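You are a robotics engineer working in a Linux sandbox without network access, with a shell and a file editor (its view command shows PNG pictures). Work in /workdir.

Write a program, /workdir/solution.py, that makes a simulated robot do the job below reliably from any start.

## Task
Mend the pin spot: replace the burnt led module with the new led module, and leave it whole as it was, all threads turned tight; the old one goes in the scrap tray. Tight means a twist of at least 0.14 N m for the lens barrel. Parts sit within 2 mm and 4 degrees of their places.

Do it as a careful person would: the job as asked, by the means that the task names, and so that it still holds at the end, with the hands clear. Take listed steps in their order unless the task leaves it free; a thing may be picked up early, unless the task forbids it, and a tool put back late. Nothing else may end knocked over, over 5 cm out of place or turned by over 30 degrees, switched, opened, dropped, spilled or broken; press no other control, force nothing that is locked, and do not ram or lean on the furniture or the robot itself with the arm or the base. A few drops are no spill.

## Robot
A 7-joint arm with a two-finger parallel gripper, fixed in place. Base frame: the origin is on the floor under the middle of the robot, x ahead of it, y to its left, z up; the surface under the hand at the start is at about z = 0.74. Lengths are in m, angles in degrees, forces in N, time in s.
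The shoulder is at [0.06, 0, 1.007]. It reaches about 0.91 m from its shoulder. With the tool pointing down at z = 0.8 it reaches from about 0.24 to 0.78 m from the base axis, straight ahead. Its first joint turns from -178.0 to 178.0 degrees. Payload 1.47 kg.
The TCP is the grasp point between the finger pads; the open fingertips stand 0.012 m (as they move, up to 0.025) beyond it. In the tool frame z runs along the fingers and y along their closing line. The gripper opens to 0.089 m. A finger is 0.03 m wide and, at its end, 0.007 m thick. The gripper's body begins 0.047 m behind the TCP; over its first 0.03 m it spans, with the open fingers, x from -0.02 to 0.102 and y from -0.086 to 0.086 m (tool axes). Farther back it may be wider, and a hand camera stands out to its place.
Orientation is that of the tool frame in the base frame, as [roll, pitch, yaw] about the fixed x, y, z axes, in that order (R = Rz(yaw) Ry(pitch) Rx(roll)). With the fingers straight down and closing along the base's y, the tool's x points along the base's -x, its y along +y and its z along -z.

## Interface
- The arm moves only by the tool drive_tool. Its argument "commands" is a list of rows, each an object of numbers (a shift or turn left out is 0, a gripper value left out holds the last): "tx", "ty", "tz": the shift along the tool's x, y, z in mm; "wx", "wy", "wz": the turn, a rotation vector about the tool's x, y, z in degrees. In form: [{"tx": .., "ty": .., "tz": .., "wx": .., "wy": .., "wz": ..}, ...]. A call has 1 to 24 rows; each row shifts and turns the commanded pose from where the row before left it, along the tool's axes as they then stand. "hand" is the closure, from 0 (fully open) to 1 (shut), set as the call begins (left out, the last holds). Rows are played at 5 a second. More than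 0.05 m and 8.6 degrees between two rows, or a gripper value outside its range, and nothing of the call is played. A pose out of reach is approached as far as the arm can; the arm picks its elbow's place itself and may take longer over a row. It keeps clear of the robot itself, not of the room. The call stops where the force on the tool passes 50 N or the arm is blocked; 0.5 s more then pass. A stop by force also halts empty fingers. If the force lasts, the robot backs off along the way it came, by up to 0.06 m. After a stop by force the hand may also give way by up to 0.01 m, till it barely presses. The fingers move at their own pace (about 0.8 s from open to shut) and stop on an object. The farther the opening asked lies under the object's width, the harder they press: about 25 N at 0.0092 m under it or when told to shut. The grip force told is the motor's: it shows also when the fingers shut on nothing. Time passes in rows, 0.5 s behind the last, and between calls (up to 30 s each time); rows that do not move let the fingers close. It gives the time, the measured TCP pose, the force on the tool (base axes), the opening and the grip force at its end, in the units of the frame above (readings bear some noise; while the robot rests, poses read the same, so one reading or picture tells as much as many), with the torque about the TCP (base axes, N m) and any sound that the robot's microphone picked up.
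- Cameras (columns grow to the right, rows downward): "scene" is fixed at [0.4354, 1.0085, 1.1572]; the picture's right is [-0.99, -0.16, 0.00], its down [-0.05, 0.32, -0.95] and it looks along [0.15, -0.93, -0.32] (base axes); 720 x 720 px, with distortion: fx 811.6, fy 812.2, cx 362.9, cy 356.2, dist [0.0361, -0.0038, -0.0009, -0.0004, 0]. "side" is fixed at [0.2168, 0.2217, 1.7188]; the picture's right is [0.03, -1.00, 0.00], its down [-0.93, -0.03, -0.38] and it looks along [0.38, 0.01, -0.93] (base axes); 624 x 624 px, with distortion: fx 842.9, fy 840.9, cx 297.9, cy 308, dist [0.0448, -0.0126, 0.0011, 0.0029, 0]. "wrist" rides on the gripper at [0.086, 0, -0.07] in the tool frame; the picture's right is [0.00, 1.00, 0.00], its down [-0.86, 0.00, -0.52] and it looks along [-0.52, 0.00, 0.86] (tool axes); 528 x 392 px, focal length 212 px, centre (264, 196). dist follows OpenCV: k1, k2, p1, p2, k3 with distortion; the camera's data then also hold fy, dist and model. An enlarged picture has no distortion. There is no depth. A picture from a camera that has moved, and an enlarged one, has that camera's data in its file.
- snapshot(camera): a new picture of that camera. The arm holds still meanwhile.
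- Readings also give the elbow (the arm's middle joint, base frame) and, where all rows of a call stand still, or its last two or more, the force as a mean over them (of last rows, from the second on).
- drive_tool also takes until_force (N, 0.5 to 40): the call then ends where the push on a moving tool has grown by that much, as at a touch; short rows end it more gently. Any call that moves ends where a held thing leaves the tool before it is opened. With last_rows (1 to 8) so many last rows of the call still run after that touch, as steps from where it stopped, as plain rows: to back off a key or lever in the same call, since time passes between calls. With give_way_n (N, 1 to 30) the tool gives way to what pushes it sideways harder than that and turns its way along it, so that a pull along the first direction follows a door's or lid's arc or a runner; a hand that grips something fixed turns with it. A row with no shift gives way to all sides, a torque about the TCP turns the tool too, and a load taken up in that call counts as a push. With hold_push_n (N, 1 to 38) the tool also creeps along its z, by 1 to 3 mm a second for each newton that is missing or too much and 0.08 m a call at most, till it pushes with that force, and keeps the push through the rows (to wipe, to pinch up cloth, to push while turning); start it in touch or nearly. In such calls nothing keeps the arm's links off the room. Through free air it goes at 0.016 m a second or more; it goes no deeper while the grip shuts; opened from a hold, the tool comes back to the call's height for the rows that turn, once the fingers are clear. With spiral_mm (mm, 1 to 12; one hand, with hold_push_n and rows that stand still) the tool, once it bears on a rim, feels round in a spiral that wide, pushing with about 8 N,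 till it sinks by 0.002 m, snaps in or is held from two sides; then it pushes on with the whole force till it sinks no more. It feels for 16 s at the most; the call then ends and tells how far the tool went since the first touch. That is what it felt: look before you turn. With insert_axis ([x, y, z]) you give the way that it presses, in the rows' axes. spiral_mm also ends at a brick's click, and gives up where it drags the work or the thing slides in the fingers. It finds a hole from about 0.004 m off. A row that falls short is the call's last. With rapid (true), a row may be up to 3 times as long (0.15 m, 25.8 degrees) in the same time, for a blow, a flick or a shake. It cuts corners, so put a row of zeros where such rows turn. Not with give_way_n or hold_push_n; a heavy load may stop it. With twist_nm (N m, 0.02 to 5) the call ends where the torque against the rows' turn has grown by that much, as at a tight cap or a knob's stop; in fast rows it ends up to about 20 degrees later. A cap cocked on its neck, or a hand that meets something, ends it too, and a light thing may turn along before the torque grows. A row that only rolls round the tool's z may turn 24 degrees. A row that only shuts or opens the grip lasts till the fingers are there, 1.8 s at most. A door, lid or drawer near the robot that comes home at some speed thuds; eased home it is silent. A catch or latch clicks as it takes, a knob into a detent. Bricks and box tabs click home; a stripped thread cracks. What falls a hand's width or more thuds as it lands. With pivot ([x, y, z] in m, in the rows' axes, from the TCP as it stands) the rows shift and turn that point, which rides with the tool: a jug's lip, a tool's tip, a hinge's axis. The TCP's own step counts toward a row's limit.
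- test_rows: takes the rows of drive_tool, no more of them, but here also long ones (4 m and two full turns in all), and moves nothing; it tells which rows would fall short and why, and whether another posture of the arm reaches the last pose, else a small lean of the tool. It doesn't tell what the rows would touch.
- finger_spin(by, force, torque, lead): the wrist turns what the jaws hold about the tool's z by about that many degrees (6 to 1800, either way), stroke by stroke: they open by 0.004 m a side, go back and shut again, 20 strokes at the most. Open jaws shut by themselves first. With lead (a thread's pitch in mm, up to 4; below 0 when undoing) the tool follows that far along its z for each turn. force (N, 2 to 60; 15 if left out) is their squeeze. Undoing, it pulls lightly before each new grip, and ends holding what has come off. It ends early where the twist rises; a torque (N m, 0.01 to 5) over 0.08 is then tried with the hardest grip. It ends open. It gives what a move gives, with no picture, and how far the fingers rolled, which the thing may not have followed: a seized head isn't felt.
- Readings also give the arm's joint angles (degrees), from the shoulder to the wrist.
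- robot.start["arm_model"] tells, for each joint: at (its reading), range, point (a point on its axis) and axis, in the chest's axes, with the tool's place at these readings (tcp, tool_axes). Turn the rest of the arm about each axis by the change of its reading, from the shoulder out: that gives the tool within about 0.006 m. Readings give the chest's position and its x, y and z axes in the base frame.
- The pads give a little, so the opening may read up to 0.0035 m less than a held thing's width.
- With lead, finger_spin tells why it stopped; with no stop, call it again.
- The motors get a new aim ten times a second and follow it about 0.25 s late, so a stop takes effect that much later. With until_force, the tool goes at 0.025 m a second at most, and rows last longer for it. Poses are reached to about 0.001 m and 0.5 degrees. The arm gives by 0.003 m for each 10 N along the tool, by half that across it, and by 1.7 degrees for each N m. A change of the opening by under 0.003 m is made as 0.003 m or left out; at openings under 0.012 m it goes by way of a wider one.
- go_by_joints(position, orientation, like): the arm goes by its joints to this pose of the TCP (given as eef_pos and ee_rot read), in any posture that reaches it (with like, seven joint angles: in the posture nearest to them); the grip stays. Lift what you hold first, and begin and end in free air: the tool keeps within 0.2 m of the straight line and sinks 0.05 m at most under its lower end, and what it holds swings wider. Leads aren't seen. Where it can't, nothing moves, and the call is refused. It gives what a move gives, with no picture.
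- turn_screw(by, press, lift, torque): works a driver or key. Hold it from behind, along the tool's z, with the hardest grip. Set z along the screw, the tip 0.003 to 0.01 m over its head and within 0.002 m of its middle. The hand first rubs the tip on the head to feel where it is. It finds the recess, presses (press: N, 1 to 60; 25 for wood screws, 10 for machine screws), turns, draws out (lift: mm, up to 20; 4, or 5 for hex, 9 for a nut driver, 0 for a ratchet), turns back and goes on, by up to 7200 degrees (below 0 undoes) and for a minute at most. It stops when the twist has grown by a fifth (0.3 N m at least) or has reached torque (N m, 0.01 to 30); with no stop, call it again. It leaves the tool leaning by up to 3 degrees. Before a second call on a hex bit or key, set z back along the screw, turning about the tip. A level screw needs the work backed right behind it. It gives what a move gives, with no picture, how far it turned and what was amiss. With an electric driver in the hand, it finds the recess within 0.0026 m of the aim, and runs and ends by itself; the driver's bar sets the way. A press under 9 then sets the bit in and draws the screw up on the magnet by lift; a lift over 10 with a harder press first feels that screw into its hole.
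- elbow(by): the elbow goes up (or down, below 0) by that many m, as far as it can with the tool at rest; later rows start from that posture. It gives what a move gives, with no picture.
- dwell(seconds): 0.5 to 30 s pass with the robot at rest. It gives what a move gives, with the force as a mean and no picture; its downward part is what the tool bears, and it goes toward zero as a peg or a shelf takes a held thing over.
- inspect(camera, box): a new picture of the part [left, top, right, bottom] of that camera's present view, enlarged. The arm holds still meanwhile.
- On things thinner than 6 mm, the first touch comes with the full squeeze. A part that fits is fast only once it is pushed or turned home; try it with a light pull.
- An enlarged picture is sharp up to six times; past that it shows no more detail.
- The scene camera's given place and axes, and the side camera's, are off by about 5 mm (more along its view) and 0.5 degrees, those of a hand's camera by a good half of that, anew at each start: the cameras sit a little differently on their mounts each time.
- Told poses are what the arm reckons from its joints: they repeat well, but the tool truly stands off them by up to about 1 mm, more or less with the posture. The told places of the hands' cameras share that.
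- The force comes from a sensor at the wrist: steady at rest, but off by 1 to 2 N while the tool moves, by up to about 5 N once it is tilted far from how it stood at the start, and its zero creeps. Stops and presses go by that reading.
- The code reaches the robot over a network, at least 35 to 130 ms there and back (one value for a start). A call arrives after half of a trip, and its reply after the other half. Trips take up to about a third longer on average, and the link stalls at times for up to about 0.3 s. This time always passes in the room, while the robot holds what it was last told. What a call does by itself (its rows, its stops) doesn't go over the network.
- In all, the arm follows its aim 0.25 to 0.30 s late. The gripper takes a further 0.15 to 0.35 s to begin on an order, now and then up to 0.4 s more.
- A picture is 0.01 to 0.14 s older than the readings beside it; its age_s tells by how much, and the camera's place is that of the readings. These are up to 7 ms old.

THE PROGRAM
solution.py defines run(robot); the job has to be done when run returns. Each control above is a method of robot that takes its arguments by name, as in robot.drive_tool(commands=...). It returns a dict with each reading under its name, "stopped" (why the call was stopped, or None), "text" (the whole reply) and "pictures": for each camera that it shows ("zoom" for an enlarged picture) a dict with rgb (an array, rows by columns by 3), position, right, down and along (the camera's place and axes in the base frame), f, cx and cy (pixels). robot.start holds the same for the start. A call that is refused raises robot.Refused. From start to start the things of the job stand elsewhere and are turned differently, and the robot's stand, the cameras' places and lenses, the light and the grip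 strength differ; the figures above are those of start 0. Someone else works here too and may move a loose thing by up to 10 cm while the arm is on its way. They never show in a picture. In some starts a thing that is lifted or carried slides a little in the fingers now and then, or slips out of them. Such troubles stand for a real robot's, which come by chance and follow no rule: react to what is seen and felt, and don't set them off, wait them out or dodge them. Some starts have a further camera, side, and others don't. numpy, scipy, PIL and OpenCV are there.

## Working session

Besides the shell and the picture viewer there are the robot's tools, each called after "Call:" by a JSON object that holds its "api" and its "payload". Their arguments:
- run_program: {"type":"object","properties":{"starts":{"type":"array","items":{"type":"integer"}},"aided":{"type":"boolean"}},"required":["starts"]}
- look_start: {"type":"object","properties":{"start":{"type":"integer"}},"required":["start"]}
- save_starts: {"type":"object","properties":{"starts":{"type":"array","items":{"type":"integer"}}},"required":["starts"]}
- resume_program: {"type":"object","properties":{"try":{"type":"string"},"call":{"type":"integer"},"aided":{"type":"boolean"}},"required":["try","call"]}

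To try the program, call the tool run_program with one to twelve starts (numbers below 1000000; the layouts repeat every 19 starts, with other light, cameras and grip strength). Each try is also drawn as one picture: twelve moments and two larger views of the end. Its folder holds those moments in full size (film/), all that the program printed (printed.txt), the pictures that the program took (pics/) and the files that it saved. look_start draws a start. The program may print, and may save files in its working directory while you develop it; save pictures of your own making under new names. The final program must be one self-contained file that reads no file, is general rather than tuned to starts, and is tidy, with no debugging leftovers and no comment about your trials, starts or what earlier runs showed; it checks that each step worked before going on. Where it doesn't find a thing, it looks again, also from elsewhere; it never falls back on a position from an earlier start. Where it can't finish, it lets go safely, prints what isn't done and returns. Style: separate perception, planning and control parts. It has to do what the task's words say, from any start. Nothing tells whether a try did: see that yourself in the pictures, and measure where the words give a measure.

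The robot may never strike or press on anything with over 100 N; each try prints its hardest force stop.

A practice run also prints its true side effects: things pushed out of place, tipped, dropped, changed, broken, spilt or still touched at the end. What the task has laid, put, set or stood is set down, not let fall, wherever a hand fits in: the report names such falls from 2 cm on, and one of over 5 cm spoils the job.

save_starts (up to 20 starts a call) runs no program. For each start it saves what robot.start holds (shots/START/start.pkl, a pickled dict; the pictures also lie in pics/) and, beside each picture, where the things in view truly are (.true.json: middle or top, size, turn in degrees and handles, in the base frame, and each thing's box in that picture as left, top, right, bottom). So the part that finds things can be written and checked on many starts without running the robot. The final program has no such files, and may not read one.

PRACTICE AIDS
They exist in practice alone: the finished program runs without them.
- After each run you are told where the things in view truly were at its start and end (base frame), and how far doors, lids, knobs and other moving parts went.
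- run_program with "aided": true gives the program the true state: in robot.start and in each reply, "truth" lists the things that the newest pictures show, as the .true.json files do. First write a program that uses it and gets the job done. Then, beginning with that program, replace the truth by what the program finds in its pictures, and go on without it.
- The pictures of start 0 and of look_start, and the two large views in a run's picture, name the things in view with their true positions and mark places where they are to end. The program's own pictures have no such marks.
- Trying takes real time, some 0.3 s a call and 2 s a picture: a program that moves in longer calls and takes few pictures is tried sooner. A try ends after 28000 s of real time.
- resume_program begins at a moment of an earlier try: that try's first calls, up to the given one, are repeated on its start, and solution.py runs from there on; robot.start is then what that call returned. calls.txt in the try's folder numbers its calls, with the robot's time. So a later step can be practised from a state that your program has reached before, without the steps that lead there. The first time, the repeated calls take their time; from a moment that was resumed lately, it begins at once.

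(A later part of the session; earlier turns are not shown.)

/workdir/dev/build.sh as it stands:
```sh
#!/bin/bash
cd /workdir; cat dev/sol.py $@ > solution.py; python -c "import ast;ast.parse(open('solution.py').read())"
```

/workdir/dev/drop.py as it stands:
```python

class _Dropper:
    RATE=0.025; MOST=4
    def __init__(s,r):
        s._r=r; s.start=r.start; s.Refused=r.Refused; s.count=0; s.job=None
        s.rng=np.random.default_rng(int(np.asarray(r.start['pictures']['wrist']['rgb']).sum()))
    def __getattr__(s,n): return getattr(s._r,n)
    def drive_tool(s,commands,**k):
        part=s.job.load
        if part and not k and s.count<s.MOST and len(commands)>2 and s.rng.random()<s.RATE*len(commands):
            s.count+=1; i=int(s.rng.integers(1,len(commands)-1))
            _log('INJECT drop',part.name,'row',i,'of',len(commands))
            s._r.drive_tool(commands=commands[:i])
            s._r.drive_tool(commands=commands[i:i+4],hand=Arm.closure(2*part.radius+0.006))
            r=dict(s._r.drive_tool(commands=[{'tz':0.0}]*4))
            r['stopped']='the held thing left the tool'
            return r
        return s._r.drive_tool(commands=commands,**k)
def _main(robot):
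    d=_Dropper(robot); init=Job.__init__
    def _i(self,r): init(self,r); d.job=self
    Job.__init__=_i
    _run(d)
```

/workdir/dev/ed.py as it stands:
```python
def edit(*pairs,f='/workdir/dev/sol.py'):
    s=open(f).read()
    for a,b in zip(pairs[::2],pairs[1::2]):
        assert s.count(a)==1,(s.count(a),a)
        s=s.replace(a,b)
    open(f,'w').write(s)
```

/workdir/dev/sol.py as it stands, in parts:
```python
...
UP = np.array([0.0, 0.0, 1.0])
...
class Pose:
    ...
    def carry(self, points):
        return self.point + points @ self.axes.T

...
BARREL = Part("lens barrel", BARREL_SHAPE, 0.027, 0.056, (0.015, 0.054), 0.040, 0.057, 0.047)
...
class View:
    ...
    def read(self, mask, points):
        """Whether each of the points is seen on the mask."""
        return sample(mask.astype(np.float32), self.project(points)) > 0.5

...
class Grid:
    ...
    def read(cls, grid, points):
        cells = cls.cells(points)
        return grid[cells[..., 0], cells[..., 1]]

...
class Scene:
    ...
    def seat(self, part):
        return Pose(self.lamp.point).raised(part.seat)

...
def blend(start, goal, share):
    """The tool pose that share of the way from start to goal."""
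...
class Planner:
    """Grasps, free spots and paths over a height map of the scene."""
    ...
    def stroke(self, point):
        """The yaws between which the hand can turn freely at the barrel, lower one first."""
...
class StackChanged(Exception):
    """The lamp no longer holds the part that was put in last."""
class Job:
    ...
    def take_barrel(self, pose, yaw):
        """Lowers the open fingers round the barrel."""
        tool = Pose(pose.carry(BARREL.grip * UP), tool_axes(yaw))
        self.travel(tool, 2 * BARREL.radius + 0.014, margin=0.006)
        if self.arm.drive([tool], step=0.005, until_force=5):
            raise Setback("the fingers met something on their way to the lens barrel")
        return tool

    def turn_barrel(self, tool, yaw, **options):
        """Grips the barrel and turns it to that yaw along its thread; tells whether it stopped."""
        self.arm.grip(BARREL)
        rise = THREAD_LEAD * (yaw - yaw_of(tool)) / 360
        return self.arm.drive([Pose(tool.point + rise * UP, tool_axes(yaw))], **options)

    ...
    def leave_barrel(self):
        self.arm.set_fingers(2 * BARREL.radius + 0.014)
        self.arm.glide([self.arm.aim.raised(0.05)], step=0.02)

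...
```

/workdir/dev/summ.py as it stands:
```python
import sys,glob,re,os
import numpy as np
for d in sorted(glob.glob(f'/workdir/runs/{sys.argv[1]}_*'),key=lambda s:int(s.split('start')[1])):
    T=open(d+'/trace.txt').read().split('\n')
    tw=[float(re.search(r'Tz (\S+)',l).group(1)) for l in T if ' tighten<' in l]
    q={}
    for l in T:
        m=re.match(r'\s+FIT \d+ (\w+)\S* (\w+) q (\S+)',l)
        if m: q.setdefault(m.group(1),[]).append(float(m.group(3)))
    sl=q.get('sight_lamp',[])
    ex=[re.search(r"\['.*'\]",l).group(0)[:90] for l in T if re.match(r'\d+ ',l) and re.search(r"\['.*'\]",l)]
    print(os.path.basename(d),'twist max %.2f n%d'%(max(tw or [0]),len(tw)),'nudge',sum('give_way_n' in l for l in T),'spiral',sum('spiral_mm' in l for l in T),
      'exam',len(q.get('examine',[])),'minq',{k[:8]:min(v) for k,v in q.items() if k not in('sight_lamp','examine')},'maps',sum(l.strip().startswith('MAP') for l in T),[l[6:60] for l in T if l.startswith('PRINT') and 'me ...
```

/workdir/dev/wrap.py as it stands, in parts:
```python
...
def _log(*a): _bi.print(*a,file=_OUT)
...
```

Call:
{"api": "run_program", "payload": {"starts": [58,73,85,78], "aided": true}}

```text
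start 58: the program ran to its end; ended at 479 s after 302 calls; force stops 0; side effects: none; picture: runs/040_start58/film.png
truly, at the start (base frame, m): new led module middle [0.583, -0.032, 0.747], turned 159.0 degrees; reflector cup middle [0.64, 0.15, 0.817], turned -90.0 degrees; mounted lens middle [0.64, 0.15, 0.834], turned -90.0 degrees; lens barrel middle [0.64, 0.15, 0.819], turned -90.0 degrees; burnt led module middle [0.64, 0.15, 0.801], turned -90.0 degrees; scrap top [0.709, -0.035, 0.744], turned -96.0 degrees; pin spot body middle [0.64, 0.15, 0.769], turned -90.0 degrees
truly, at the end (base frame, m): new led module middle [0.64, 0.151, 0.801], turned 165.0 degrees; reflector cup middle [0.64, 0.151, 0.817], turned -90.0 degrees; mounted lens middle [0.64, 0.151, 0.834], turned -90.0 degrees; lens barrel middle [0.64, 0.15, 0.819], turned -84.0 degrees; burnt led module middle [0.709, -0.04, 0.751], turned -78.0 degrees; scrap top [0.709, -0.035, 0.744], turned -96.0 degrees; pin spot body middle [0.64, 0.15, 0.769], turned -90.0 degrees; scrap tray middle [0.709, -0.035, 0.752], turned -96.0 degrees
The pin spot is mended and the burnt led module is in the scrap tray.

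start 73: the program ran to its end; ended at 482 s after 300 calls; force stops 0; side effects: none; picture: runs/040_start73/film.png
truly, at the start (base frame, m): new led module middle [0.669, 0.111, 0.747], turned -100.0 degrees; reflector cup middle [0.59, 0.25, 0.817], turned -90.0 degrees; mounted lens middle [0.59, 0.25, 0.834], turned -90.0 degrees; lens barrel middle [0.59, 0.25, 0.819], turned -90.0 degrees; burnt led module middle [0.59, 0.25, 0.801], turned -90.0 degrees; scrap top [0.528, 0.117, 0.744], turned 1.0 degrees; scrap tray middle [0.528, 0.117, 0.752], turned 1.0 degrees; pin spot body middle [0.59, 0.25, 0.769], turned -90.0 degrees
truly, at the end (base frame, m): new led module middle [0.59, 0.251, 0.801], turned -96.0 degrees; reflector cup middle [0.59, 0.25, 0.817], turned -90.0 degrees; mounted lens middle [0.59, 0.25, 0.834], turned -90.0 degrees; lens barrel middle [0.59, 0.25, 0.819], turned -89.0 degrees; burnt led module middle [0.531, 0.116, 0.751], turned -101.0 degrees; scrap top [0.528, 0.117, 0.744], turned 1.0 degrees; scrap tray middle [0.528, 0.117, 0.752], turned 1.0 degrees
The pin spot is mended and the burnt led module is in the scrap tray.

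start 85: the program ran to its end; ended at 506 s after 314 calls; force stops 0; side effects: none; picture: runs/040_start85/film.png
truly, at the start (base frame, m): new led module middle [0.434, 0.061, 0.747], turned -34.0 degrees; reflector cup middle [0.59, 0.25, 0.817], turned -90.0 degrees; mounted lens middle [0.59, 0.25, 0.834], turned -90.0 degrees; lens barrel middle [0.59, 0.25, 0.819], turned -90.0 degrees; burnt led module middle [0.59, 0.25, 0.801], turned -90.0 degrees; scrap top [0.612, -0.014, 0.744], turned -102.0 degrees; pin spot body middle [0.59, 0.25, 0.769], turned -90.0 degrees
truly, at the end (base frame, m): new led module middle [0.59, 0.25, 0.801], turned -34.0 degrees; reflector cup middle [0.59, 0.25, 0.817], turned -90.0 degrees; mounted lens middle [0.59, 0.25, 0.834], turned -98.0 degrees; lens barrel middle [0.59, 0.25, 0.819], turned -90.0 degrees; burnt led module middle [0.61, -0.019, 0.751], turned -77.0 degrees; scrap top [0.612, -0.014, 0.744], turned -102.0 degrees; scrap tray middle [0.612, -0.014, 0.752], turned -102.0 degrees
Trying again: the part slipped out of the fingers.
The pin spot is mended and the burnt led module is in the scrap tray.

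start 78: the program ran to its end; ended at 493 s after 300 calls; force stops 0; side effects: none; picture: runs/040_start78/film.png
truly, at the start (base frame, m): new led module middle [0.508, -0.077, 0.747], turned 150.0 degrees; reflector cup middle [0.64, 0.15, 0.817], turned -90.0 degrees; mounted lens middle [0.64, 0.15, 0.834], turned -90.0 degrees; lens barrel middle [0.64, 0.15, 0.819], turned -90.0 degrees; burnt led module middle [0.64, 0.15, 0.801], turned -90.0 degrees; scrap top [0.639, -0.045, 0.744], turned -93.0 degrees; pin spot body middle [0.64, 0.15, 0.769], turned -90.0 degrees; scrap tray middle [0.639, -0.045, 0.752], turned -93.0 degrees
truly, at the end (base frame, m): new led module middle [0.639, 0.15, 0.801], turned 154.0 degrees; reflector cup middle [0.64, 0.15, 0.817], turned -90.0 degrees; mounted lens middle [0.639, 0.15, 0.834], turned -89.0 degrees; lens barrel middle [0.64, 0.15, 0.819], turned -76.0 degrees; burnt led module middle [0.64, -0.048, 0.751], turned -79.0 degrees; scrap top [0.639, -0.045, 0.744], turned -93.0 degrees; scrap tray middle [0.639, -0.045, 0.752], turned -93.0 degrees; pin spot body middle [0.64, 0.15, 0.769], turned -90.0 degrees
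The pin spot is mended and the burnt led module is in the scrap tray.
```

```bash
cd /workdir; python dev/summ.py 040 | cut -c1-250; python dev/loadcheck.py 040; for s in 58 73 85; do echo == $s; grep -m1 -A9 'lift_clear' runs/040_start$s/trace.txt | sed 's/ J \[.*//' | cut -c1-175; done
```

```text
040_start58 twist max 0.51 n26 nudge 0 spiral 0 exam 0 minq {'calibrat': 0.73, 'check': 0.77, 'look_at_': 0.67} maps 10 []  
040_start73 twist max 0.30 n23 nudge 0 spiral 0 exam 0 minq {'calibrat': 0.71, 'check': 0.79, 'look_at_': 0.65} maps 10 [] {"['out of reach, approached as far as the arm can: row 1']"} 
040_start78 twist max 0.38 n24 nudge 0 spiral 0 exam 0 minq {'calibrat': 0.7, 'check': 0.73, 'look_at_': 0.6} maps 10 []  
040_start85 twist max 0.29 n22 nudge 0 spiral 0 exam 1 minq {'calibrat': 0.71, 'check': 0.75, 'look_at_': 0.65} maps 11 ['Trying again: the part slipped out of the fingers.']  
040_start78 20 lift_clear MODULE q 0.76 tilt 0.5 off [-0.  -0.2  0.3] err 2.6
040_start78 32 insert CUP_SH q 0.60 tilt 0.1 off [ 0.3 -0.3 -0.3] err 2.5
64 min q 0.6 max err 2.6
== 58
67 lift_clear<pick<take_apart 18 {'until_force': 6} 131.8 [0.6394, 0.1511, 0.9096] [-179.7, 0.1, 94.6] F [0.3, -0.4, -0.6] Tz 0.0 w 0.0541 27.8  
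      TRUE lens barrel [0.639, 0.151, 0.897] foot 0.869 yaw -83.0 tilt 0
   FIT 8 look_at_load<lift_clear<pick BARREL_SHAPE q 0.78 [0.6395 0.1504 0.8693] tilt 0.3 off [-0.2 -0.9  0.1] rel [-0.6  0.2 40.3]
69 follow_route<travel<approach 12  135.1 [0.6316, 0.2466, 0.8126] [-179.9, 0.2, 98.0] F [0.3, 0.4, -0.3] Tz 0.01 w 0.0541 28.2  
      TRUE lens barrel [0.632, 0.246, 0.8] foot 0.772 yaw -80.0 tilt 0
      TRUE lens barrel [0.631, 0.246, 0.8] foot 0.772 yaw -79.0 tilt 0
71 follow_route<travel<set_down 5  136.8 [0.6241, 0.3003, 0.802] [-179.9, 0.2, 98.2] F [0.1, -0.1, -0.9] Tz 0.0 w 0.0541 28.0  
      TRUE lens barrel [0.624, 0.3, 0.79] foot 0.762 yaw -79.0 tilt 0
   FIT 9 look_at_load<set_down<park BARREL_SHAPE q 0.75 [0.6243 0.2997 0.7618] tilt 0.1 off [-0.   0.1  0.1] rel [-0.5  0.2 40.2]
73 follow_route<travel<set_down 3  138.5 [0.6247, 0.3003, 0.8008] [-180.0, 0.2, 98.2] F [0.0, 0.1, -0.9] Tz 0.0 w 0.0541 28.3  
== 73
67 lift_clear<pick<take_apart 18 {'until_force': 6} 129.0 [0.5897, 0.2499, 0.9064] [179.7, 0.3, 95.4] F [0.1, 0.2, -0.9] Tz 0.0 w 0.0536 27.9  
      TRUE lens barrel [0.59, 0.25, 0.895] foot 0.868 yaw -89.0 tilt 0
   FIT 8 look_at_load<lift_clear<pick BARREL_SHAPE q 0.75 [0.5897 0.2494 0.8671] tilt 0.1 off [ 0.1 -0.4  0.1] rel [-0.2 -0.3 39.3]
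69 follow_route<travel<approach 12  132.4 [0.4485, 0.2005, 0.8021] [-179.8, 0.0, 93.4] F [0.3, 0.4, -0.6] Tz 0.0 w 0.0536 28.0  
      TRUE lens barrel [0.449, 0.201, 0.791] foot 0.763 yaw -91.0 tilt 0
71 follow_route<travel<set_down 4  133.9 [0.4455, 0.2563, 0.8004] [179.6, 0.2, 93.5] F [0.2, 0.0, -0.6] Tz 0.0 w 0.0536 28.0  
      TRUE lens barrel [0.446, 0.256, 0.789] foot 0.761 yaw -91.0 tilt 0
   FIT 9 look_at_load<set_down<park BARREL_SHAPE q 0.79 [0.4457 0.256  0.7611] tilt 0.3 off [0.2 0.1 0. ] rel [-0.2 -0.1 39.3]
73 follow_route<travel<set_down 3  135.4 [0.4445, 0.255, 0.799] [-179.7, 0.3, 93.5] F [0.2, 0.2, -0.7] Tz 0.0 w 0.0536 28.0  
      TRUE lens barrel [0.445, 0.255, 0.788] foot 0.76 yaw -91.0 tilt 1
== 85
67 lift_clear<pick<take_apart 19 {'until_force': 6} 131.0 [0.59, 0.2505, 0.909] [-180.0, 0.0, 95.3] F [0.2, -0.3, -1.1] Tz -0.01 w 0.0541 27.9  
      TRUE lens barrel [0.59, 0.25, 0.897] foot 0.869 yaw -86.0 tilt 0
   FIT 8 look_at_load<lift_clear<pick BARREL_SHAPE q 0.78 [0.59   0.2502 0.8684] tilt 0.2 off [-0.3 -0.5  0.2] rel [-0.3 -0.  40.6]
69 follow_route<travel<approach 12  134.4 [0.4483, 0.2002, 0.8054] [-179.8, 0.0, 93.7] F [0.0, -0.5, -1.0] Tz -0.01 w 0.0541 28.4  
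      TRUE lens barrel [0.448, 0.2, 0.793] foot 0.765 yaw -87.0 tilt 0
71 follow_route<travel<set_down 5  136.1 [0.4444, 0.2557, 0.8026] [-180.0, 0.3, 93.5] F [0.5, -0.3, -1.1] Tz 0.0 w 0.0541 27.5  
      TRUE lens barrel [0.444, 0.256, 0.79] foot 0.762 yaw -88.0 tilt 0
      TRUE lens barrel [0.445, 0.255, 0.79] foot 0.762 yaw -88.0 tilt 0
   FIT 9 look_at_load<set_down<park BARREL_SHAPE q 0.78 [0.4444 0.2552 0.7621] tilt 0.2 off [-0.   0.1  0. ] rel [-0.2 -0.1 40.5]
73 follow_route<travel<set_down 3  137.6 [0.4446, 0.2553, 0.8003] [-179.9, 0.3, 93.5] F [0.0, -0.2, -0.9] Tz 0.0 w 0.0541 28.1  
```

```bash
cd /workdir; cat > dev/catch.py <<'E'

_un=Job.unscrew
def _unscrew(self):
    _un(self)
    if not hasattr(self,'_once'):
        self._once=1; _log('INJECT catch')
        pose=self.scene.seat(BARREL); low,high=Planner(self.scene,without=BARREL).stroke(pose.carry(BARREL.grip*UP))
        tool=self.take_barrel(pose,high); self.turn_barrel(tool,high-70,sweep=15); self.leave_barrel()
Job.unscrew=_unscrew
E
dev/build.sh dev/wrap.py dev/drop.py dev/catch.py
```

```text
(no output)
```

Call:
{"api": "run_program", "payload": {"starts": [87,88,89,90,91,92,93,94], "aided": true}}

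```text
start 87: the program ran to its end; ended at 648 s after 379 calls; force stops 0; side effects: none; picture: runs/041_start87/film.png
truly, at the start (base frame, m): new led module middle [0.636, 0.046, 0.747], turned -162.0 degrees; reflector cup middle [0.59, 0.2, 0.817], turned -90.0 degrees; mounted lens middle [0.59, 0.2, 0.834], turned -90.0 degrees; lens barrel middle [0.59, 0.2, 0.819], turned -90.0 degrees; burnt led module middle [0.59, 0.2, 0.801], turned -90.0 degrees; scrap top [0.61, -0.09, 0.744], turned -102.0 degrees; pin spot body middle [0.59, 0.2, 0.769], turned -90.0 degrees; scrap tray middle [0.61, -0.09, 0.752], turned -102.0 degrees
truly, at the end (base frame, m): new led module middle [0.589, 0.201, 0.801], turned -173.0 degrees; reflector cup middle [0.589, 0.201, 0.817], turned -56.0 degrees; mounted lens middle [0.588, 0.201, 0.834], turned -101.0 degrees; lens barrel middle [0.589, 0.201, 0.819], turned -46.0 degrees; burnt led module middle [0.609, -0.09, 0.751], turned -81.0 degrees; scrap top [0.61, -0.09, 0.744], turned -102.0 degrees; scrap tray middle [0.61, -0.09, 0.752], turned -102.0 degrees; pin spot body middle [0.589, 0.201, 0.769], turned -91.0 degrees
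Trying again: the lens barrel did not lift.
Trying again: the part slipped out of the fingers.
Trying again: the part slipped out of the fingers.
The pin spot is mended and the burnt led module is in the scrap tray.

start 88: the program ran to its end; ended at 600 s after 366 calls; force stops 0; side effects: none; picture: runs/041_start88/film.png
truly, at the start (base frame, m): new led module middle [0.75, -0.061, 0.747], turned 1.0 degrees; reflector cup middle [0.69, 0.1, 0.817], turned -90.0 degrees; mounted lens middle [0.69, 0.1, 0.834], turned -90.0 degrees; lens barrel middle [0.69, 0.1, 0.819], turned -90.0 degrees; burnt led module middle [0.69, 0.1, 0.801], turned -90.0 degrees; scrap top [0.605, -0.036, 0.744], turned -8.0 degrees; pin spot body middle [0.69, 0.1, 0.769], turned -90.0 degrees
truly, at the end (base frame, m): new led module middle [0.69, 0.101, 0.801], turned 5.0 degrees; reflector cup middle [0.69, 0.101, 0.817], turned -79.0 degrees; mounted lens middle [0.69, 0.1, 0.834], turned -80.0 degrees; lens barrel middle [0.689, 0.1, 0.819], turned -27.0 degrees; burnt led module middle [0.59, -0.03, 0.751], turned -125.0 degrees; scrap top [0.605, -0.036, 0.744], turned -8.0 degrees; scrap tray middle [0.605, -0.036, 0.752], turned -8.0 degrees; pin spot body middle [0.689, 0.1, 0.769], turned -90.0 degrees
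Trying again: the lens barrel did not lift.
Trying again: the part slipped out of the fingers.
Trying again: the part slipped out of the fingers.
The pin spot is mended and the burnt led module is in the scrap tray.

start 89: the program ran to its end; ended at 767 s after 453 calls; force stops 0; side effects: none; picture: runs/041_start89/film.png
truly, at the start (base frame, m): new led module middle [0.704, -0.023, 0.747], turned -83.0 degrees; reflector cup middle [0.64, 0.1, 0.817], turned -90.0 degrees; mounted lens middle [0.64, 0.1, 0.834], turned -90.0 degrees; lens barrel middle [0.64, 0.1, 0.819], turned -90.0 degrees; burnt led module middle [0.64, 0.1, 0.801], turned -90.0 degrees; scrap top [0.542, -0.097, 0.744], turned 90.0 degrees; pin spot body middle [0.64, 0.1, 0.769], turned -90.0 degrees; scrap tray middle [0.542, -0.097, 0.752], turned 90.0 degrees
truly, at the end (base frame, m): new led module middle [0.637, 0.1, 0.801], turned -76.0 degrees; reflector cup middle [0.637, 0.1, 0.817], turned -87.0 degrees; mounted lens middle [0.637, 0.1, 0.834], turned -82.0 degrees; lens barrel middle [0.637, 0.1, 0.819], turned 95.0 degrees; burnt led module middle [0.539, -0.069, 0.751], turned -68.0 degrees; scrap top [0.542, -0.097, 0.744], turned 90.0 degrees; scrap tray middle [0.542, -0.097, 0.752], turned 90.0 degrees; pin spot body middle [0.637, 0.1, 0.769], turned -90.0 degrees
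Trying again: the lens barrel did not lift.
Trying again: the part slipped out of the fingers.
Trying again: the part slipped out of the fingers.
Trying again: the part slipped out of the fingers.
Trying again: the part slipped out of the fingers.
The pin spot is mended and the burnt led module is in the scrap tray.

start 90: the program ran to its end; ended at 1615 s after 866 calls; force stops 0; side effects: none; picture: runs/041_start90/film.png
truly, at the start (base frame, m): new led module middle [0.443, -0.032, 0.747], turned 29.0 degrees; reflector cup middle [0.59, 0.1, 0.817], turned -90.0 degrees; mounted lens middle [0.59, 0.1, 0.834], turned -90.0 degrees; lens barrel middle [0.59, 0.1, 0.819], turned -90.0 degrees; burnt led module middle [0.59, 0.1, 0.801], turned -90.0 degrees; scrap top [0.616, -0.062, 0.744], turned 156.0 degrees; pin spot body middle [0.59, 0.1, 0.769], turned -90.0 degrees; scrap tray middle [0.616, -0.062, 0.752], turned 156.0 degrees; pin spot leaflet middle [0.81, 0.146, 0.873], turned -92.0 degrees
truly, at the end (base frame, m): new led module middle [0.589, 0.101, 0.801], turned 24.0 degrees; reflector cup middle [0.589, 0.1, 0.817], turned 17.0 degrees; mounted lens middle [0.589, 0.1, 0.834], turned -151.0 degrees; lens barrel middle [0.589, 0.1, 0.819], turned 31.0 degrees; burnt led module middle [0.624, -0.062, 0.751], turned -127.0 degrees; scrap top [0.618, -0.063, 0.744], turned 155.0 degrees; pin spot body middle [0.589, 0.1, 0.769], turned -90.0 degrees; scrap tray middle [0.618, -0.063, 0.752], turned 155.0 degrees
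Trying again: the lens barrel does not come off its thread.
Trying again: the part slipped out of the fingers.
Trying again: the part slipped out of the fingers.
Trying again: the part slipped out of the fingers.
Trying again: the part slipped out of the fingers.
The pin spot is mended and the burnt led module is in the scrap tray.

start 91: the program ran to its end; ended at 721 s after 419 calls; force stops 0; side effects: none; picture: runs/041_start91/film.png
truly, at the start (base frame, m): new led module middle [0.433, -0.003, 0.747], turned -19.0 degrees; reflector cup middle [0.59, 0.15, 0.817], turned -90.0 degrees; mounted lens middle [0.59, 0.15, 0.834], turned -90.0 degrees; lens barrel middle [0.59, 0.15, 0.819], turned -90.0 degrees; burnt led module middle [0.59, 0.15, 0.801], turned -90.0 degrees; scrap top [0.612, -0.109, 0.744], turned -117.0 degrees; scrap tray middle [0.612, -0.109, 0.752], turned -117.0 degrees
truly, at the end (base frame, m): new led module middle [0.589, 0.15, 0.801], turned -13.0 degrees; reflector cup middle [0.589, 0.15, 0.817], turned -54.0 degrees; mounted lens middle [0.589, 0.15, 0.834], turned -37.0 degrees; lens barrel middle [0.589, 0.15, 0.819], turned -157.0 degrees; burnt led module middle [0.623, -0.118, 0.751], turned -170.0 degrees; scrap top [0.612, -0.109, 0.744], turned -117.0 degrees; pin spot body middle [0.589, 0.15, 0.769], turned -90.0 degrees; scrap tray middle [0.612, -0.109, 0.752], turned -117.0 degrees
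Trying again: the lens barrel did not lift.
Trying again: the part slipped out of the fingers.
Trying again: the part slipped out of the fingers.
Trying again: the part slipped out of the fingers.
Trying again: the part slipped out of the fingers.
The pin spot is mended and the burnt led module is in the scrap tray.

start 92: the program ran to its end; ended at 782 s after 445 calls; force stops 0; side effects: none; picture: runs/041_start92/film.png
truly, at the start (base frame, m): new led module middle [0.669, 0.111, 0.747], turned -100.0 degrees; reflector cup middle [0.59, 0.25, 0.817], turned -90.0 degrees; mounted lens middle [0.59, 0.25, 0.834], turned -90.0 degrees; lens barrel middle [0.59, 0.25, 0.819], turned -90.0 degrees; burnt led module middle [0.59, 0.25, 0.801], turned -90.0 degrees; scrap top [0.528, 0.117, 0.744], turned 1.0 degrees
truly, at the end (base frame, m): new led module middle [0.588, 0.25, 0.801], turned -95.0 degrees; reflector cup middle [0.588, 0.25, 0.817], turned 30.0 degrees; mounted lens middle [0.588, 0.249, 0.834], turned 1.0 degrees; lens barrel middle [0.588, 0.25, 0.819], turned -41.0 degrees; burnt led module middle [0.525, 0.116, 0.751], turned -102.0 degrees; scrap top [0.528, 0.117, 0.744], turned 1.0 degrees; scrap tray middle [0.528, 0.117, 0.752], turned 1.0 degrees
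Trying again: the lens barrel did not lift.
Trying again: the part slipped out of the fingers.
Trying again: the part slipped out of the fingers.
Trying again: the part slipped out of the fingers.
Trying again: the part slipped out of the fingers.
The pin spot is mended and the burnt led module is in the scrap tray.

start 93: the program ran to its end; ended at 588 s after 344 calls; force stops 0; side effects: none; picture: runs/041_start93/film.png
truly, at the start (base frame, m): new led module middle [0.534, 0.147, 0.747], turned 143.0 degrees; reflector cup middle [0.64, 0.25, 0.817], turned -90.0 degrees; mounted lens middle [0.64, 0.25, 0.834], turned -90.0 degrees; lens barrel middle [0.64, 0.25, 0.819], turned -90.0 degrees; burnt led module middle [0.64, 0.25, 0.801], turned -90.0 degrees; scrap top [0.659, 0.056, 0.744], turned 153.0 degrees; pin spot body middle [0.64, 0.25, 0.769], turned -90.0 degrees
truly, at the end (base frame, m): new led module middle [0.64, 0.251, 0.801], turned 139.0 degrees; reflector cup middle [0.64, 0.25, 0.817], turned -92.0 degrees; mounted lens middle [0.64, 0.25, 0.834], turned -84.0 degrees; lens barrel middle [0.64, 0.25, 0.819], turned -40.0 degrees; burnt led module middle [0.644, 0.067, 0.751], turned -124.0 degrees; scrap top [0.659, 0.056, 0.744], turned 153.0 degrees; scrap tray middle [0.659, 0.056, 0.752], turned 153.0 degrees
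Trying again: the lens barrel did not lift.
Trying again: the part slipped out of the fingers.
The pin spot is mended and the burnt led module is in the scrap tray.

start 94: the program ran to its end; ended at 695 s after 407 calls; force stops 0; side effects: none; picture: runs/041_start94/film.png
truly, at the start (base frame, m): new led module middle [0.695, 0.184, 0.747], turned -40.0 degrees; reflector cup middle [0.64, 0.3, 0.817], turned -90.0 degrees; mounted lens middle [0.64, 0.3, 0.834], turned -90.0 degrees; lens barrel middle [0.64, 0.3, 0.819], turned -90.0 degrees; burnt led module middle [0.64, 0.3, 0.801], turned -90.0 degrees; scrap top [0.686, 0.032, 0.744], turned -108.0 degrees; pin spot body middle [0.64, 0.3, 0.769], turned -90.0 degrees; scrap tray middle [0.686, 0.032, 0.752], turned -108.0 degrees
truly, at the end (base frame, m): new led module middle [0.639, 0.301, 0.801], turned -39.0 degrees; reflector cup middle [0.639, 0.301, 0.817], turned -133.0 degrees; mounted lens middle [0.64, 0.301, 0.834], turned -91.0 degrees; lens barrel middle [0.64, 0.3, 0.819], turned -70.0 degrees; burnt led module middle [0.684, 0.03, 0.751], turned -85.0 degrees; scrap top [0.686, 0.032, 0.744], turned -108.0 degrees; scrap tray middle [0.686, 0.032, 0.752], turned -108.0 degrees
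Trying again: the lens barrel did not lift.
Trying again: the part slipped out of the fingers.
Trying again: the part slipped out of the fingers.
Trying again: the part slipped out of the fingers.
Trying again: the part slipped out of the fingers.
The pin spot is mended and the burnt led module is in the scrap tray.
```

```bash
cd /workdir; python dev/loadcheck.py 041; grep -c Traceback runs/041_*/trace.txt | tr '\n' ' '
```

```text
041_start89 FORCE 73 lift_clear<pick<take_apart -7.6, -1.3, 0.3
041_start90 67 lift_clear BARREL q 0.66 tilt 165.2 off [1.9 3.4 1.5] err 0.0
041_start90 72 set_down BARREL q 0.64 tilt 89.4 off [-0.7  0.1 -3. ] err 0.0
158 min q 0.6 max err 2.3
runs/041_start87/trace.txt:0 runs/041_start88/trace.txt:0 runs/041_start89/trace.txt:0 runs/041_start90/trace.txt:0 runs/041_start91/trace.txt:0 runs/041_start92/trace.txt:0 runs/041_start93/trace.txt:0 runs/041_start94/trace.txt:0 
```

```bash
cd /workdir; for s in 89 90; do echo == $s; awk '/INJECT catch/{p=1} p' runs/041_start$s/trace.txt | awk '/lift_clear/{q=1} q' | grep -v 'TRUE \(refl\|mount\|burnt\)' | head -21 | sed 's/ J \[.*//; s/stopped in row.*/STOP/' | cut -c1-160; done; grep -n 'does not come' runs/041_start90/trace.txt | cut -c1-60
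```

```text
== 89
72 lift_clear<pick<take_apart 19 {'until_force': 6} 138.0 [0.6389, 0.1001, 0.8372] [-179.7, 0.3, 90.0] F [-3.8, -0.7, 1.3] Tz 0.0 w 0.0537 25.1 STOP
      TRUE lens barrel [0.639, 0.1, 0.824] foot 0.797 yaw -157.0 tilt 0
      TRUE pin spot body [0.639, 0.1, 0.769] foot 0.74 yaw -90.0 tilt 0
73 lift_clear<pick<take_apart 18 {'until_force': 6} 139.2 [0.6375, 0.1001, 0.8372] [-179.6, 0.3, 90.0] F [-7.6, -1.3, 0.3] Tz 0.0 w 0.0537 25.0 STOP
      TRUE lens barrel [0.637, 0.1, 0.825] foot 0.797 yaw -157.0 tilt 0
      TRUE pin spot body [0.637, 0.1, 0.769] foot 0.74 yaw -90.0 tilt 0
74 pick<take_apart 1 {'until_force': 3} 140.1 [0.6374, 0.1001, 0.8371] [-179.6, 0.3, 90.0] F [-8.6, -1.6, 1.0] Tz 0.01 w 0.0537 24.9  
75 release<pick<take_apart 1 {'hand': 0.27} 142.1 [0.6373, 0.1002, 0.8373] [-179.8, 0.3, 90.0] F [-0.1, -0.2, 0.4] Tz 0.0 w 0.0648 0.1  
      TRUE lens barrel [0.637, 0.1, 0.824] foot 0.797 yaw -157.0 tilt 0
76 release<pick<take_apart 5  143.8 [0.6395, 0.0992, 0.8819] [-179.8, 0.3, 90.0] F [0.0, -0.2, 0.2] Tz 0.0 w 0.0648 0.0  
77 follow_route<travel<look_at 12 {'hand': 0.0} 146.9 [0.6382, 0.0994, 0.8975] [179.8, 0.0, 139.7] F [0.0, -0.2, 0.3] Tz 0.0 w 0.0888 0.0  
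   FIT 8 check<locate<unscrew BARREL_SHAPE q 0.79 [0.637  0.1    0.7968] tilt 0.3 off [0.1 0.3 0.2] rel [  1.3  -0.7 100.7]
79 follow_route<travel<take_barrel 19 {'hand': 0.24} 151.6 [0.6384, 0.0996, 0.8773] [180.0, -0.2, 49.5] F [0.0, -0.1, 0.4] Tz 0.0 w 0.068 0.1  
80 take_barrel<unscrew<pick 9 {'until_force': 5} 154.1 [0.6388, 0.1001, 0.8371] [180.0, -0.2, 49.6] F [0.3, -0.2, 0.5] Tz 0.0 w 0.068 0.0  
81 turn_barrel<unscrew<pick 1 {'hand': 0.62} 155.5 [0.638, 0.1007, 0.8374] [-179.9, -0.2, 49.7] F [-2.2, 1.1, 1.3] Tz 0.01 w 0.054 24.9  
82 turn_barrel<unscrew<pick 6  157.3 [0.6367, 0.1001, 0.8376] [-179.9, -0.2, 169.7] F [-5.1, 0.5, 2.1] Tz 0.0 w 0.054 24.5  
      TRUE lens barrel [0.638, 0.1, 0.825] foot 0.797 yaw -37.0 tilt 0
83 unscrew<pick<take_apart 3  158.6 [0.6367, 0.1002, 0.8387] [180.0, -0.2, 169.7] F [-3.1, 0.9, -1.3] Tz 0.0 w 0.054 25.6  
      TRUE lens barrel [0.637, 0.1, 0.826] foot 0.798 yaw -37.0 tilt 0
84 unscrew<pick<take_apart 1  159.4 [0.6367, 0.1002, 0.8374] [180.0, -0.1, 169.7] F [-4.5, 0.6, 1.2] Tz 0.0 w 0.054 25.1  
      TRUE lens barrel [0.638, 0.1, 0.825] foot 0.797 yaw -37.0 tilt 0
== 90
73 lift_clear<pick<take_apart 18 {'until_force': 6} 136.8 [0.5888, 0.1011, 0.8358] [-179.9, -0.2, 90.9] F [-2.3, -0.3, 0.4] Tz 0.01 w 0.0536 28.4 STOP
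      TRUE lens barrel [0.589, 0.1, 0.824] foot 0.797 yaw -155.0 tilt 0
      TRUE pin spot body [0.589, 0.1, 0.769] foot 0.74 yaw -90.0 tilt 0
74 lift_clear<pick<take_apart 18 {'until_force': 6} 137.8 [0.5883, 0.1012, 0.8358] [-179.9, -0.2, 90.8] F [-4.8, -1.2, -0.2] Tz -0.01 w 0.0536 27.8 STOP
75 pick<take_apart 1 {'until_force': 3} 138.6 [0.5883, 0.1012, 0.8358] [-179.9, -0.2, 90.8] F [-5.4, -1.7, -0.1] Tz 0.02 w 0.0536 28.2  
76 release<pick<take_apart 1 {'hand': 0.27} 140.2 [0.5884, 0.1012, 0.836] [180.0, -0.2, 90.8] F [0.3, 0.1, -0.2] Tz 0.01 w 0.0648 0.1  
77 release<pick<take_apart 5  141.8 [0.5898, 0.1006, 0.8825] [-179.9, -0.2, 90.8] F [0.3, 0.0, -0.4] Tz 0.0 w 0.0648 0.1  
78 follow_route<travel<look_at 12 {'hand': 0.0} 144.8 [0.5897, 0.1013, 0.8978] [179.9, 0.2, 130.8] F [0.1, 0.1, -0.2] Tz 0.0 w 0.0887 0.0  
   FIT 8 check<locate<unscrew BARREL_SHAPE q 0.77 [0.5881 0.1007 0.7964] tilt 0.1 off [-0.2 -0.5  0.3] rel [  0.9  -1.7 101.4]
80 follow_route<travel<take_barrel 19 {'hand': 0.24} 149.5 [0.5896, 0.1012, 0.8774] [-180.0, 0.2, 51.0] F [0.4, 0.2, -0.2] Tz 0.0 w 0.068 0.1  
81 take_barrel<unscrew<pick 9 {'until_force': 5} 151.8 [0.5902, 0.1015, 0.8362] [-179.9, 0.2, 51.0] F [0.5, 0.1, -0.2] Tz 0.0 w 0.068 0.1  
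82 turn_barrel<unscrew<pick 1 {'hand': 0.62} 153.2 [0.5894, 0.1023, 0.8371] [-180.0, -0.1, 50.8] F [-1.3, 2.2, 0.1] Tz 0.02 w 0.0536 28.2  
83 turn_barrel<unscrew<pick 6  155.0 [0.5872, 0.1011, 0.8375] [180.0, -0.4, 170.5] F [-6.9, -0.1, 2.9] Tz 0.0 w 0.0536 28.3  
      TRUE lens barrel [0.589, 0.1, 0.825] foot 0.797 yaw -35.0 tilt 0
84 unscrew<pick<take_apart 3  156.2 [0.5872, 0.1011, 0.8377] [180.0, -0.5, 170.5] F [-4.4, 0.3, -1.8] Tz 0.0 w 0.0536 27.7  
      TRUE lens barrel [0.589, 0.1, 0.825] foot 0.797 yaw -35.0 tilt 1
85 unscrew<pick<take_apart 1  156.9 [0.5872, 0.1012, 0.8376] [180.0, -0.4, 170.5] F [-7.1, 0.1, 3.0] Tz 0.0 w 0.0536 28.0  
      TRUE lens barrel [0.589, 0.1, 0.825] foot 0.797 yaw -35.0 tilt 0
86 turn_back<unscrew<pick 11 {'hand': 0.26} 160.6 [0.59, 0.1011, 0.837] [-180.0, 0.0, 50.5] F [0.0, 0.0, -0.3] Tz 0.01 w 0.0661 0.1  
87 turn_barrel<unscrew<pick 1 {'hand': 0.62} 161.9 [0.5896, 0.1017, 0.8373] [-179.9, 0.0, 50.6] F [-1.2, 1.3, 0.4] Tz 0.0 w 0.0536 27.6  
88 turn_barrel<unscrew<pick 6  163.7 [0.5872, 0.1013, 0.8375] [-179.8, -0.3, 170.7] F [-7.2, 0.2, 3.1] Tz 0.01 w 0.0536 27.7  
225:PRINT Trying again: the lens barrel does not come off it
```

```bash
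cd /workdir/dev; python - <<'E'
from ed import edit
edit('''        self.read(robot.start)
        self.aim = self.pose
''','''        self.read(robot.start)
        self.aim = self.pose    # the commanded pose, from which the next rows go on
        self.rests = 0          # how often the arm has rested in free air since the aim was lost
''',
'''    def cut_short(self, reply):
''','''    def lose_aim(self):
        """After a move that ended by itself, the measured pose is all that tells the aim."""
        self.aim, self.rests = self.pose, 0

    def cut_short(self, reply):
''',
'''            return False
        self.aim = self.pose
''','''            return False
        self.lose_aim()
''',
'''            return
        self.aim = self.pose
''','''            return
        self.lose_aim()
''',
'''hold_push_n=3)
        self.aim = self.pose
''','''hold_push_n=3)
        self.lose_aim()
''',
'''give_way_n=1)
        self.aim = self.pose
''','''give_way_n=1)
        self.lose_aim()
''',
'''spiral_mm=3)
        self.aim = self.pose
''','''spiral_mm=3)
        self.lose_aim()
''',
'''        """Moves through free air and comes to rest."""
''','''        """Moves through free air and comes to rest, where the measured pose refines the aim."""
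''',
'''        self.aim = blend(self.aim, self.pose, 0.3)
''','''        self.rests += 1
        self.aim = blend(self.aim, self.pose, max(0.3, 1 / self.rests))
''')
E
awk 'length>100 {print NR": "length}' sol.py; cp sol.py sol_v5.py; cd ..; dev/build.sh dev/wrap.py dev/catch.py
```

```text
(no output)
```

Call:
{"api": "run_program", "payload": {"starts": [90,89,92], "aided": true}}

```text
start 90: the program ran to its end; ended at 535 s after 333 calls; force stops 0; side effects: none; picture: runs/042_start90/film.png
truly, at the start (base frame, m): new led module middle [0.443, -0.032, 0.747], turned 29.0 degrees; reflector cup middle [0.59, 0.1, 0.817], turned -90.0 degrees; mounted lens middle [0.59, 0.1, 0.834], turned -90.0 degrees; lens barrel middle [0.59, 0.1, 0.819], turned -90.0 degrees; burnt led module middle [0.59, 0.1, 0.801], turned -90.0 degrees; scrap top [0.616, -0.062, 0.744], turned 156.0 degrees; pin spot body middle [0.59, 0.1, 0.769], turned -90.0 degrees; scrap tray middle [0.616, -0.062, 0.752], turned 156.0 degrees; pin spot leaflet middle [0.81, 0.146, 0.873], turned -92.0 degrees
truly, at the end (base frame, m): new led module middle [0.588, 0.1, 0.801], turned 26.0 degrees; reflector cup middle [0.589, 0.1, 0.817], turned -100.0 degrees; mounted lens middle [0.589, 0.1, 0.834], turned -85.0 degrees; lens barrel middle [0.588, 0.1, 0.819], turned -35.0 degrees; burnt led module middle [0.615, -0.064, 0.751], turned -133.0 degrees; scrap top [0.616, -0.062, 0.744], turned 156.0 degrees; pin spot body middle [0.588, 0.1, 0.769], turned -90.0 degrees; scrap tray middle [0.616, -0.062, 0.752], turned 156.0 degrees
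Trying again: the lens barrel did not lift.
The pin spot is mended and the burnt led module is in the scrap tray.

start 89: the program ran to its end; ended at 568 s after 343 calls; force stops 0; side effects: none; picture: runs/042_start89/film.png
truly, at the start (base frame, m): new led module middle [0.704, -0.023, 0.747], turned -83.0 degrees; reflector cup middle [0.64, 0.1, 0.817], turned -90.0 degrees; mounted lens middle [0.64, 0.1, 0.834], turned -90.0 degrees; lens barrel middle [0.64, 0.1, 0.819], turned -90.0 degrees; burnt led module middle [0.64, 0.1, 0.801], turned -90.0 degrees; scrap top [0.542, -0.097, 0.744], turned 90.0 degrees; pin spot body middle [0.64, 0.1, 0.769], turned -90.0 degrees; scrap tray middle [0.542, -0.097, 0.752], turned 90.0 degrees
truly, at the end (base frame, m): new led module middle [0.639, 0.1, 0.801], turned -81.0 degrees; reflector cup middle [0.639, 0.1, 0.817], turned -90.0 degrees; mounted lens middle [0.639, 0.1, 0.834], turned -81.0 degrees; lens barrel middle [0.639, 0.1, 0.819], turned -26.0 degrees; burnt led module middle [0.54, -0.1, 0.751], turned -83.0 degrees; scrap top [0.542, -0.097, 0.744], turned 90.0 degrees; scrap tray middle [0.542, -0.097, 0.752], turned 90.0 degrees; pin spot body middle [0.639, 0.1, 0.769], turned -90.0 degrees
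Trying again: the lens barrel did not lift.
Trying again: the fingers did not close on the mounted lens.
The pin spot is mended and the burnt led module is in the scrap tray.

start 92: the program ran to its end; ended at 589 s after 351 calls; force stops 0; side effects: none; picture: runs/042_start92/film.png
truly, at the start (base frame, m): new led module middle [0.669, 0.111, 0.747], turned -100.0 degrees; reflector cup middle [0.59, 0.25, 0.817], turned -90.0 degrees; mounted lens middle [0.59, 0.25, 0.834], turned -90.0 degrees; lens barrel middle [0.59, 0.25, 0.819], turned -90.0 degrees; burnt led module middle [0.59, 0.25, 0.801], turned -90.0 degrees; scrap top [0.528, 0.117, 0.744], turned 1.0 degrees
truly, at the end (base frame, m): new led module middle [0.588, 0.25, 0.801], turned -93.0 degrees; reflector cup middle [0.588, 0.249, 0.817], turned -90.0 degrees; mounted lens middle [0.588, 0.249, 0.834], turned -89.0 degrees; lens barrel middle [0.588, 0.249, 0.819], turned 81.0 degrees; burnt led module middle [0.53, 0.116, 0.751], turned -101.0 degrees; scrap top [0.528, 0.117, 0.744], turned 1.0 degrees; scrap tray middle [0.528, 0.117, 0.752], turned 1.0 degrees
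Trying again: the lens barrel did not lift.
The pin spot is mended and the burnt led module is in the scrap tray.
```

```bash
cd /workdir; python dev/summ.py 042 | cut -c1-200; for s in 89 90 92; do grep -E 'turn_barrel<(unscrew|screw)' runs/042_start$s/trace.txt | grep -v "'hand'" | sed -E 's/.* F \[([-0-9.]+), ([-0-9.]+),.*/\1 \2/' | awk '{printf "%.0f ", sqrt($1*$1+$2*$2)}'; echo; done; dev/build.sh; wc -l solution.py; cmp solution.py dev/sol.py && echo clean
```

```text
042_start89 twist max 0.41 n22 nudge 0 spiral 0 exam 1 minq {'calibrat': 0.71, 'check': 0.74, 'look_at_': 0.68} maps 12 ['Trying again: the lens barrel did not lift.', 'Trying again: the fingers did n
042_start90 twist max 0.43 n22 nudge 0 spiral 0 exam 0 minq {'calibrat': 0.66, 'check': 0.71, 'look_at_': 0.61} maps 11 ['Trying again: the lens barrel did not lift.'] {"['out of reach, approached as 
042_start92 twist max 0.51 n22 nudge 0 spiral 0 exam 2 minq {'calibrat': 0.72, 'check': 0.04, 'look_at_': 0.65} maps 12 ['Trying again: the lens barrel did not lift.'] {"['out of reach, approached as 
1 1 2 1 1 1 1 0 0 3 1 1 1 2 1 1 0 1 1 
3 4 2 2 4 3 4 3 0 0 3 0 0 1 0 1 0 0 1 
0 4 4 3 0 4 4 2 1 4 2 0 0 1 1 3 3 1 1 1 
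1621 solution.py
clean
```

```bash
cd /workdir/dev; python - <<'E'
from ed import edit
edit("class StackChanged(Exception):","class StackChanged(Failure):",
"                    raise StackChanged\n",'''                    raise StackChanged("the parts in the lamp are not as they were left")
''')
E
cd ..; dev/build.sh; cmp solution.py dev/sol.py && echo clean; grep -nE 'truth|open\(|pickle|start [0-9]|TODO|debug' solution.py; grep -n '#' solution.py | grep -v '# ===' | cut -c1-130 | head -60
```

```text
clean
24:# Geometry
101:# The things of the job
162:    wall: tuple         # the heights between which the fingers can hold it
163:    grip: float         # the TCP's height over its foot in an upright grasp
164:    seat: float         # its foot's height over the table once it is put into the lamp
165:    entry: float        # how far over the seat its foot meets the part below
166:    off_axis: float = 0.002     # how far from the lamp's axis it may be seen when it is seated
213:TIGHT_SEAT = 0.051      # the barrel's foot over the table when it is screwed home
214:TIGHT_TWIST = 0.14      # N m
221:# Perception
225:WHOLE_OUTLINE = 0.62    # the least quality of the fit to a part that is in full view
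226:HALF_HIDDEN = 0.45      # the same for a part that lies against something
291:        keep = np.unique(pixels // spacing @ [1, 1e4], return_index=True)[1]    # none twice over
320:    quality: float = 0.0    # the share of the shape's edge points that the pictures bear out
321:    count: int = 0          # the number of those points in view
406:    if part.shape is MODULE_SHAPE:      # only the colour tells the two modules apart
450:            errors.extend(error - 0.7 * (error @ unit(seen)) * unit(seen))  # depth is less sure
523:        self.parts = {}         # the poses of the parts whose places are known
524:        self.clutter = np.zeros(Grid.SHAPE, bool)       # neither bare table nor a known thing
538:        if part is BARREL:      # it is hollow and goes over all of them
621:# Planning
627:SPINS = np.arange(-160, 161, 10)    # the tool's yaw from the arm's heading, as the wrist allows
629:FRONT_EDGE = 0.3                    # what is not table nearer than this is the floor before it
630:STEEP = 62                          # the pitch of a grasp from which a part gets a quarter turn
631:PITCH_RANGE = (-33, 63)             # above 0 the camera goes up, below 0 toward the table
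632:SLIDE = 0.012                       # how far a carried part may sink in the fingers unseen
759:        # Small unknown things may be as tall as the barrel; wide ones lean back like a tent.
846:        # A part on its side rolls back under the fingertips: they start behind it, lengthwise.
914:# Control
934:        self.aim = self.pose    # the commanded pose, from which the next rows go on
935:        self.rests = 0          # how often the arm has rested in free air since the aim was lost
1057:# The job
1070:        self.load = None        # the part in the fingers
1071:        self.held = None        # its pose in the tool frame
1072:        self.last_seen = {}     # where each part was when it was last seen or held
1074:    # ---- moving and looking
1080:            # The wrist has to pass its straight position, which takes a move by the joints.
1239:    # ---- handling one part
1268:            if part is BARREL and part in self.scene.stack():   # its thread may have caught
1367:        # Parts have some play in their seats, so they mark the axis less well than the body.
1471:    # ---- the thread
1545:    # ---- the whole
```

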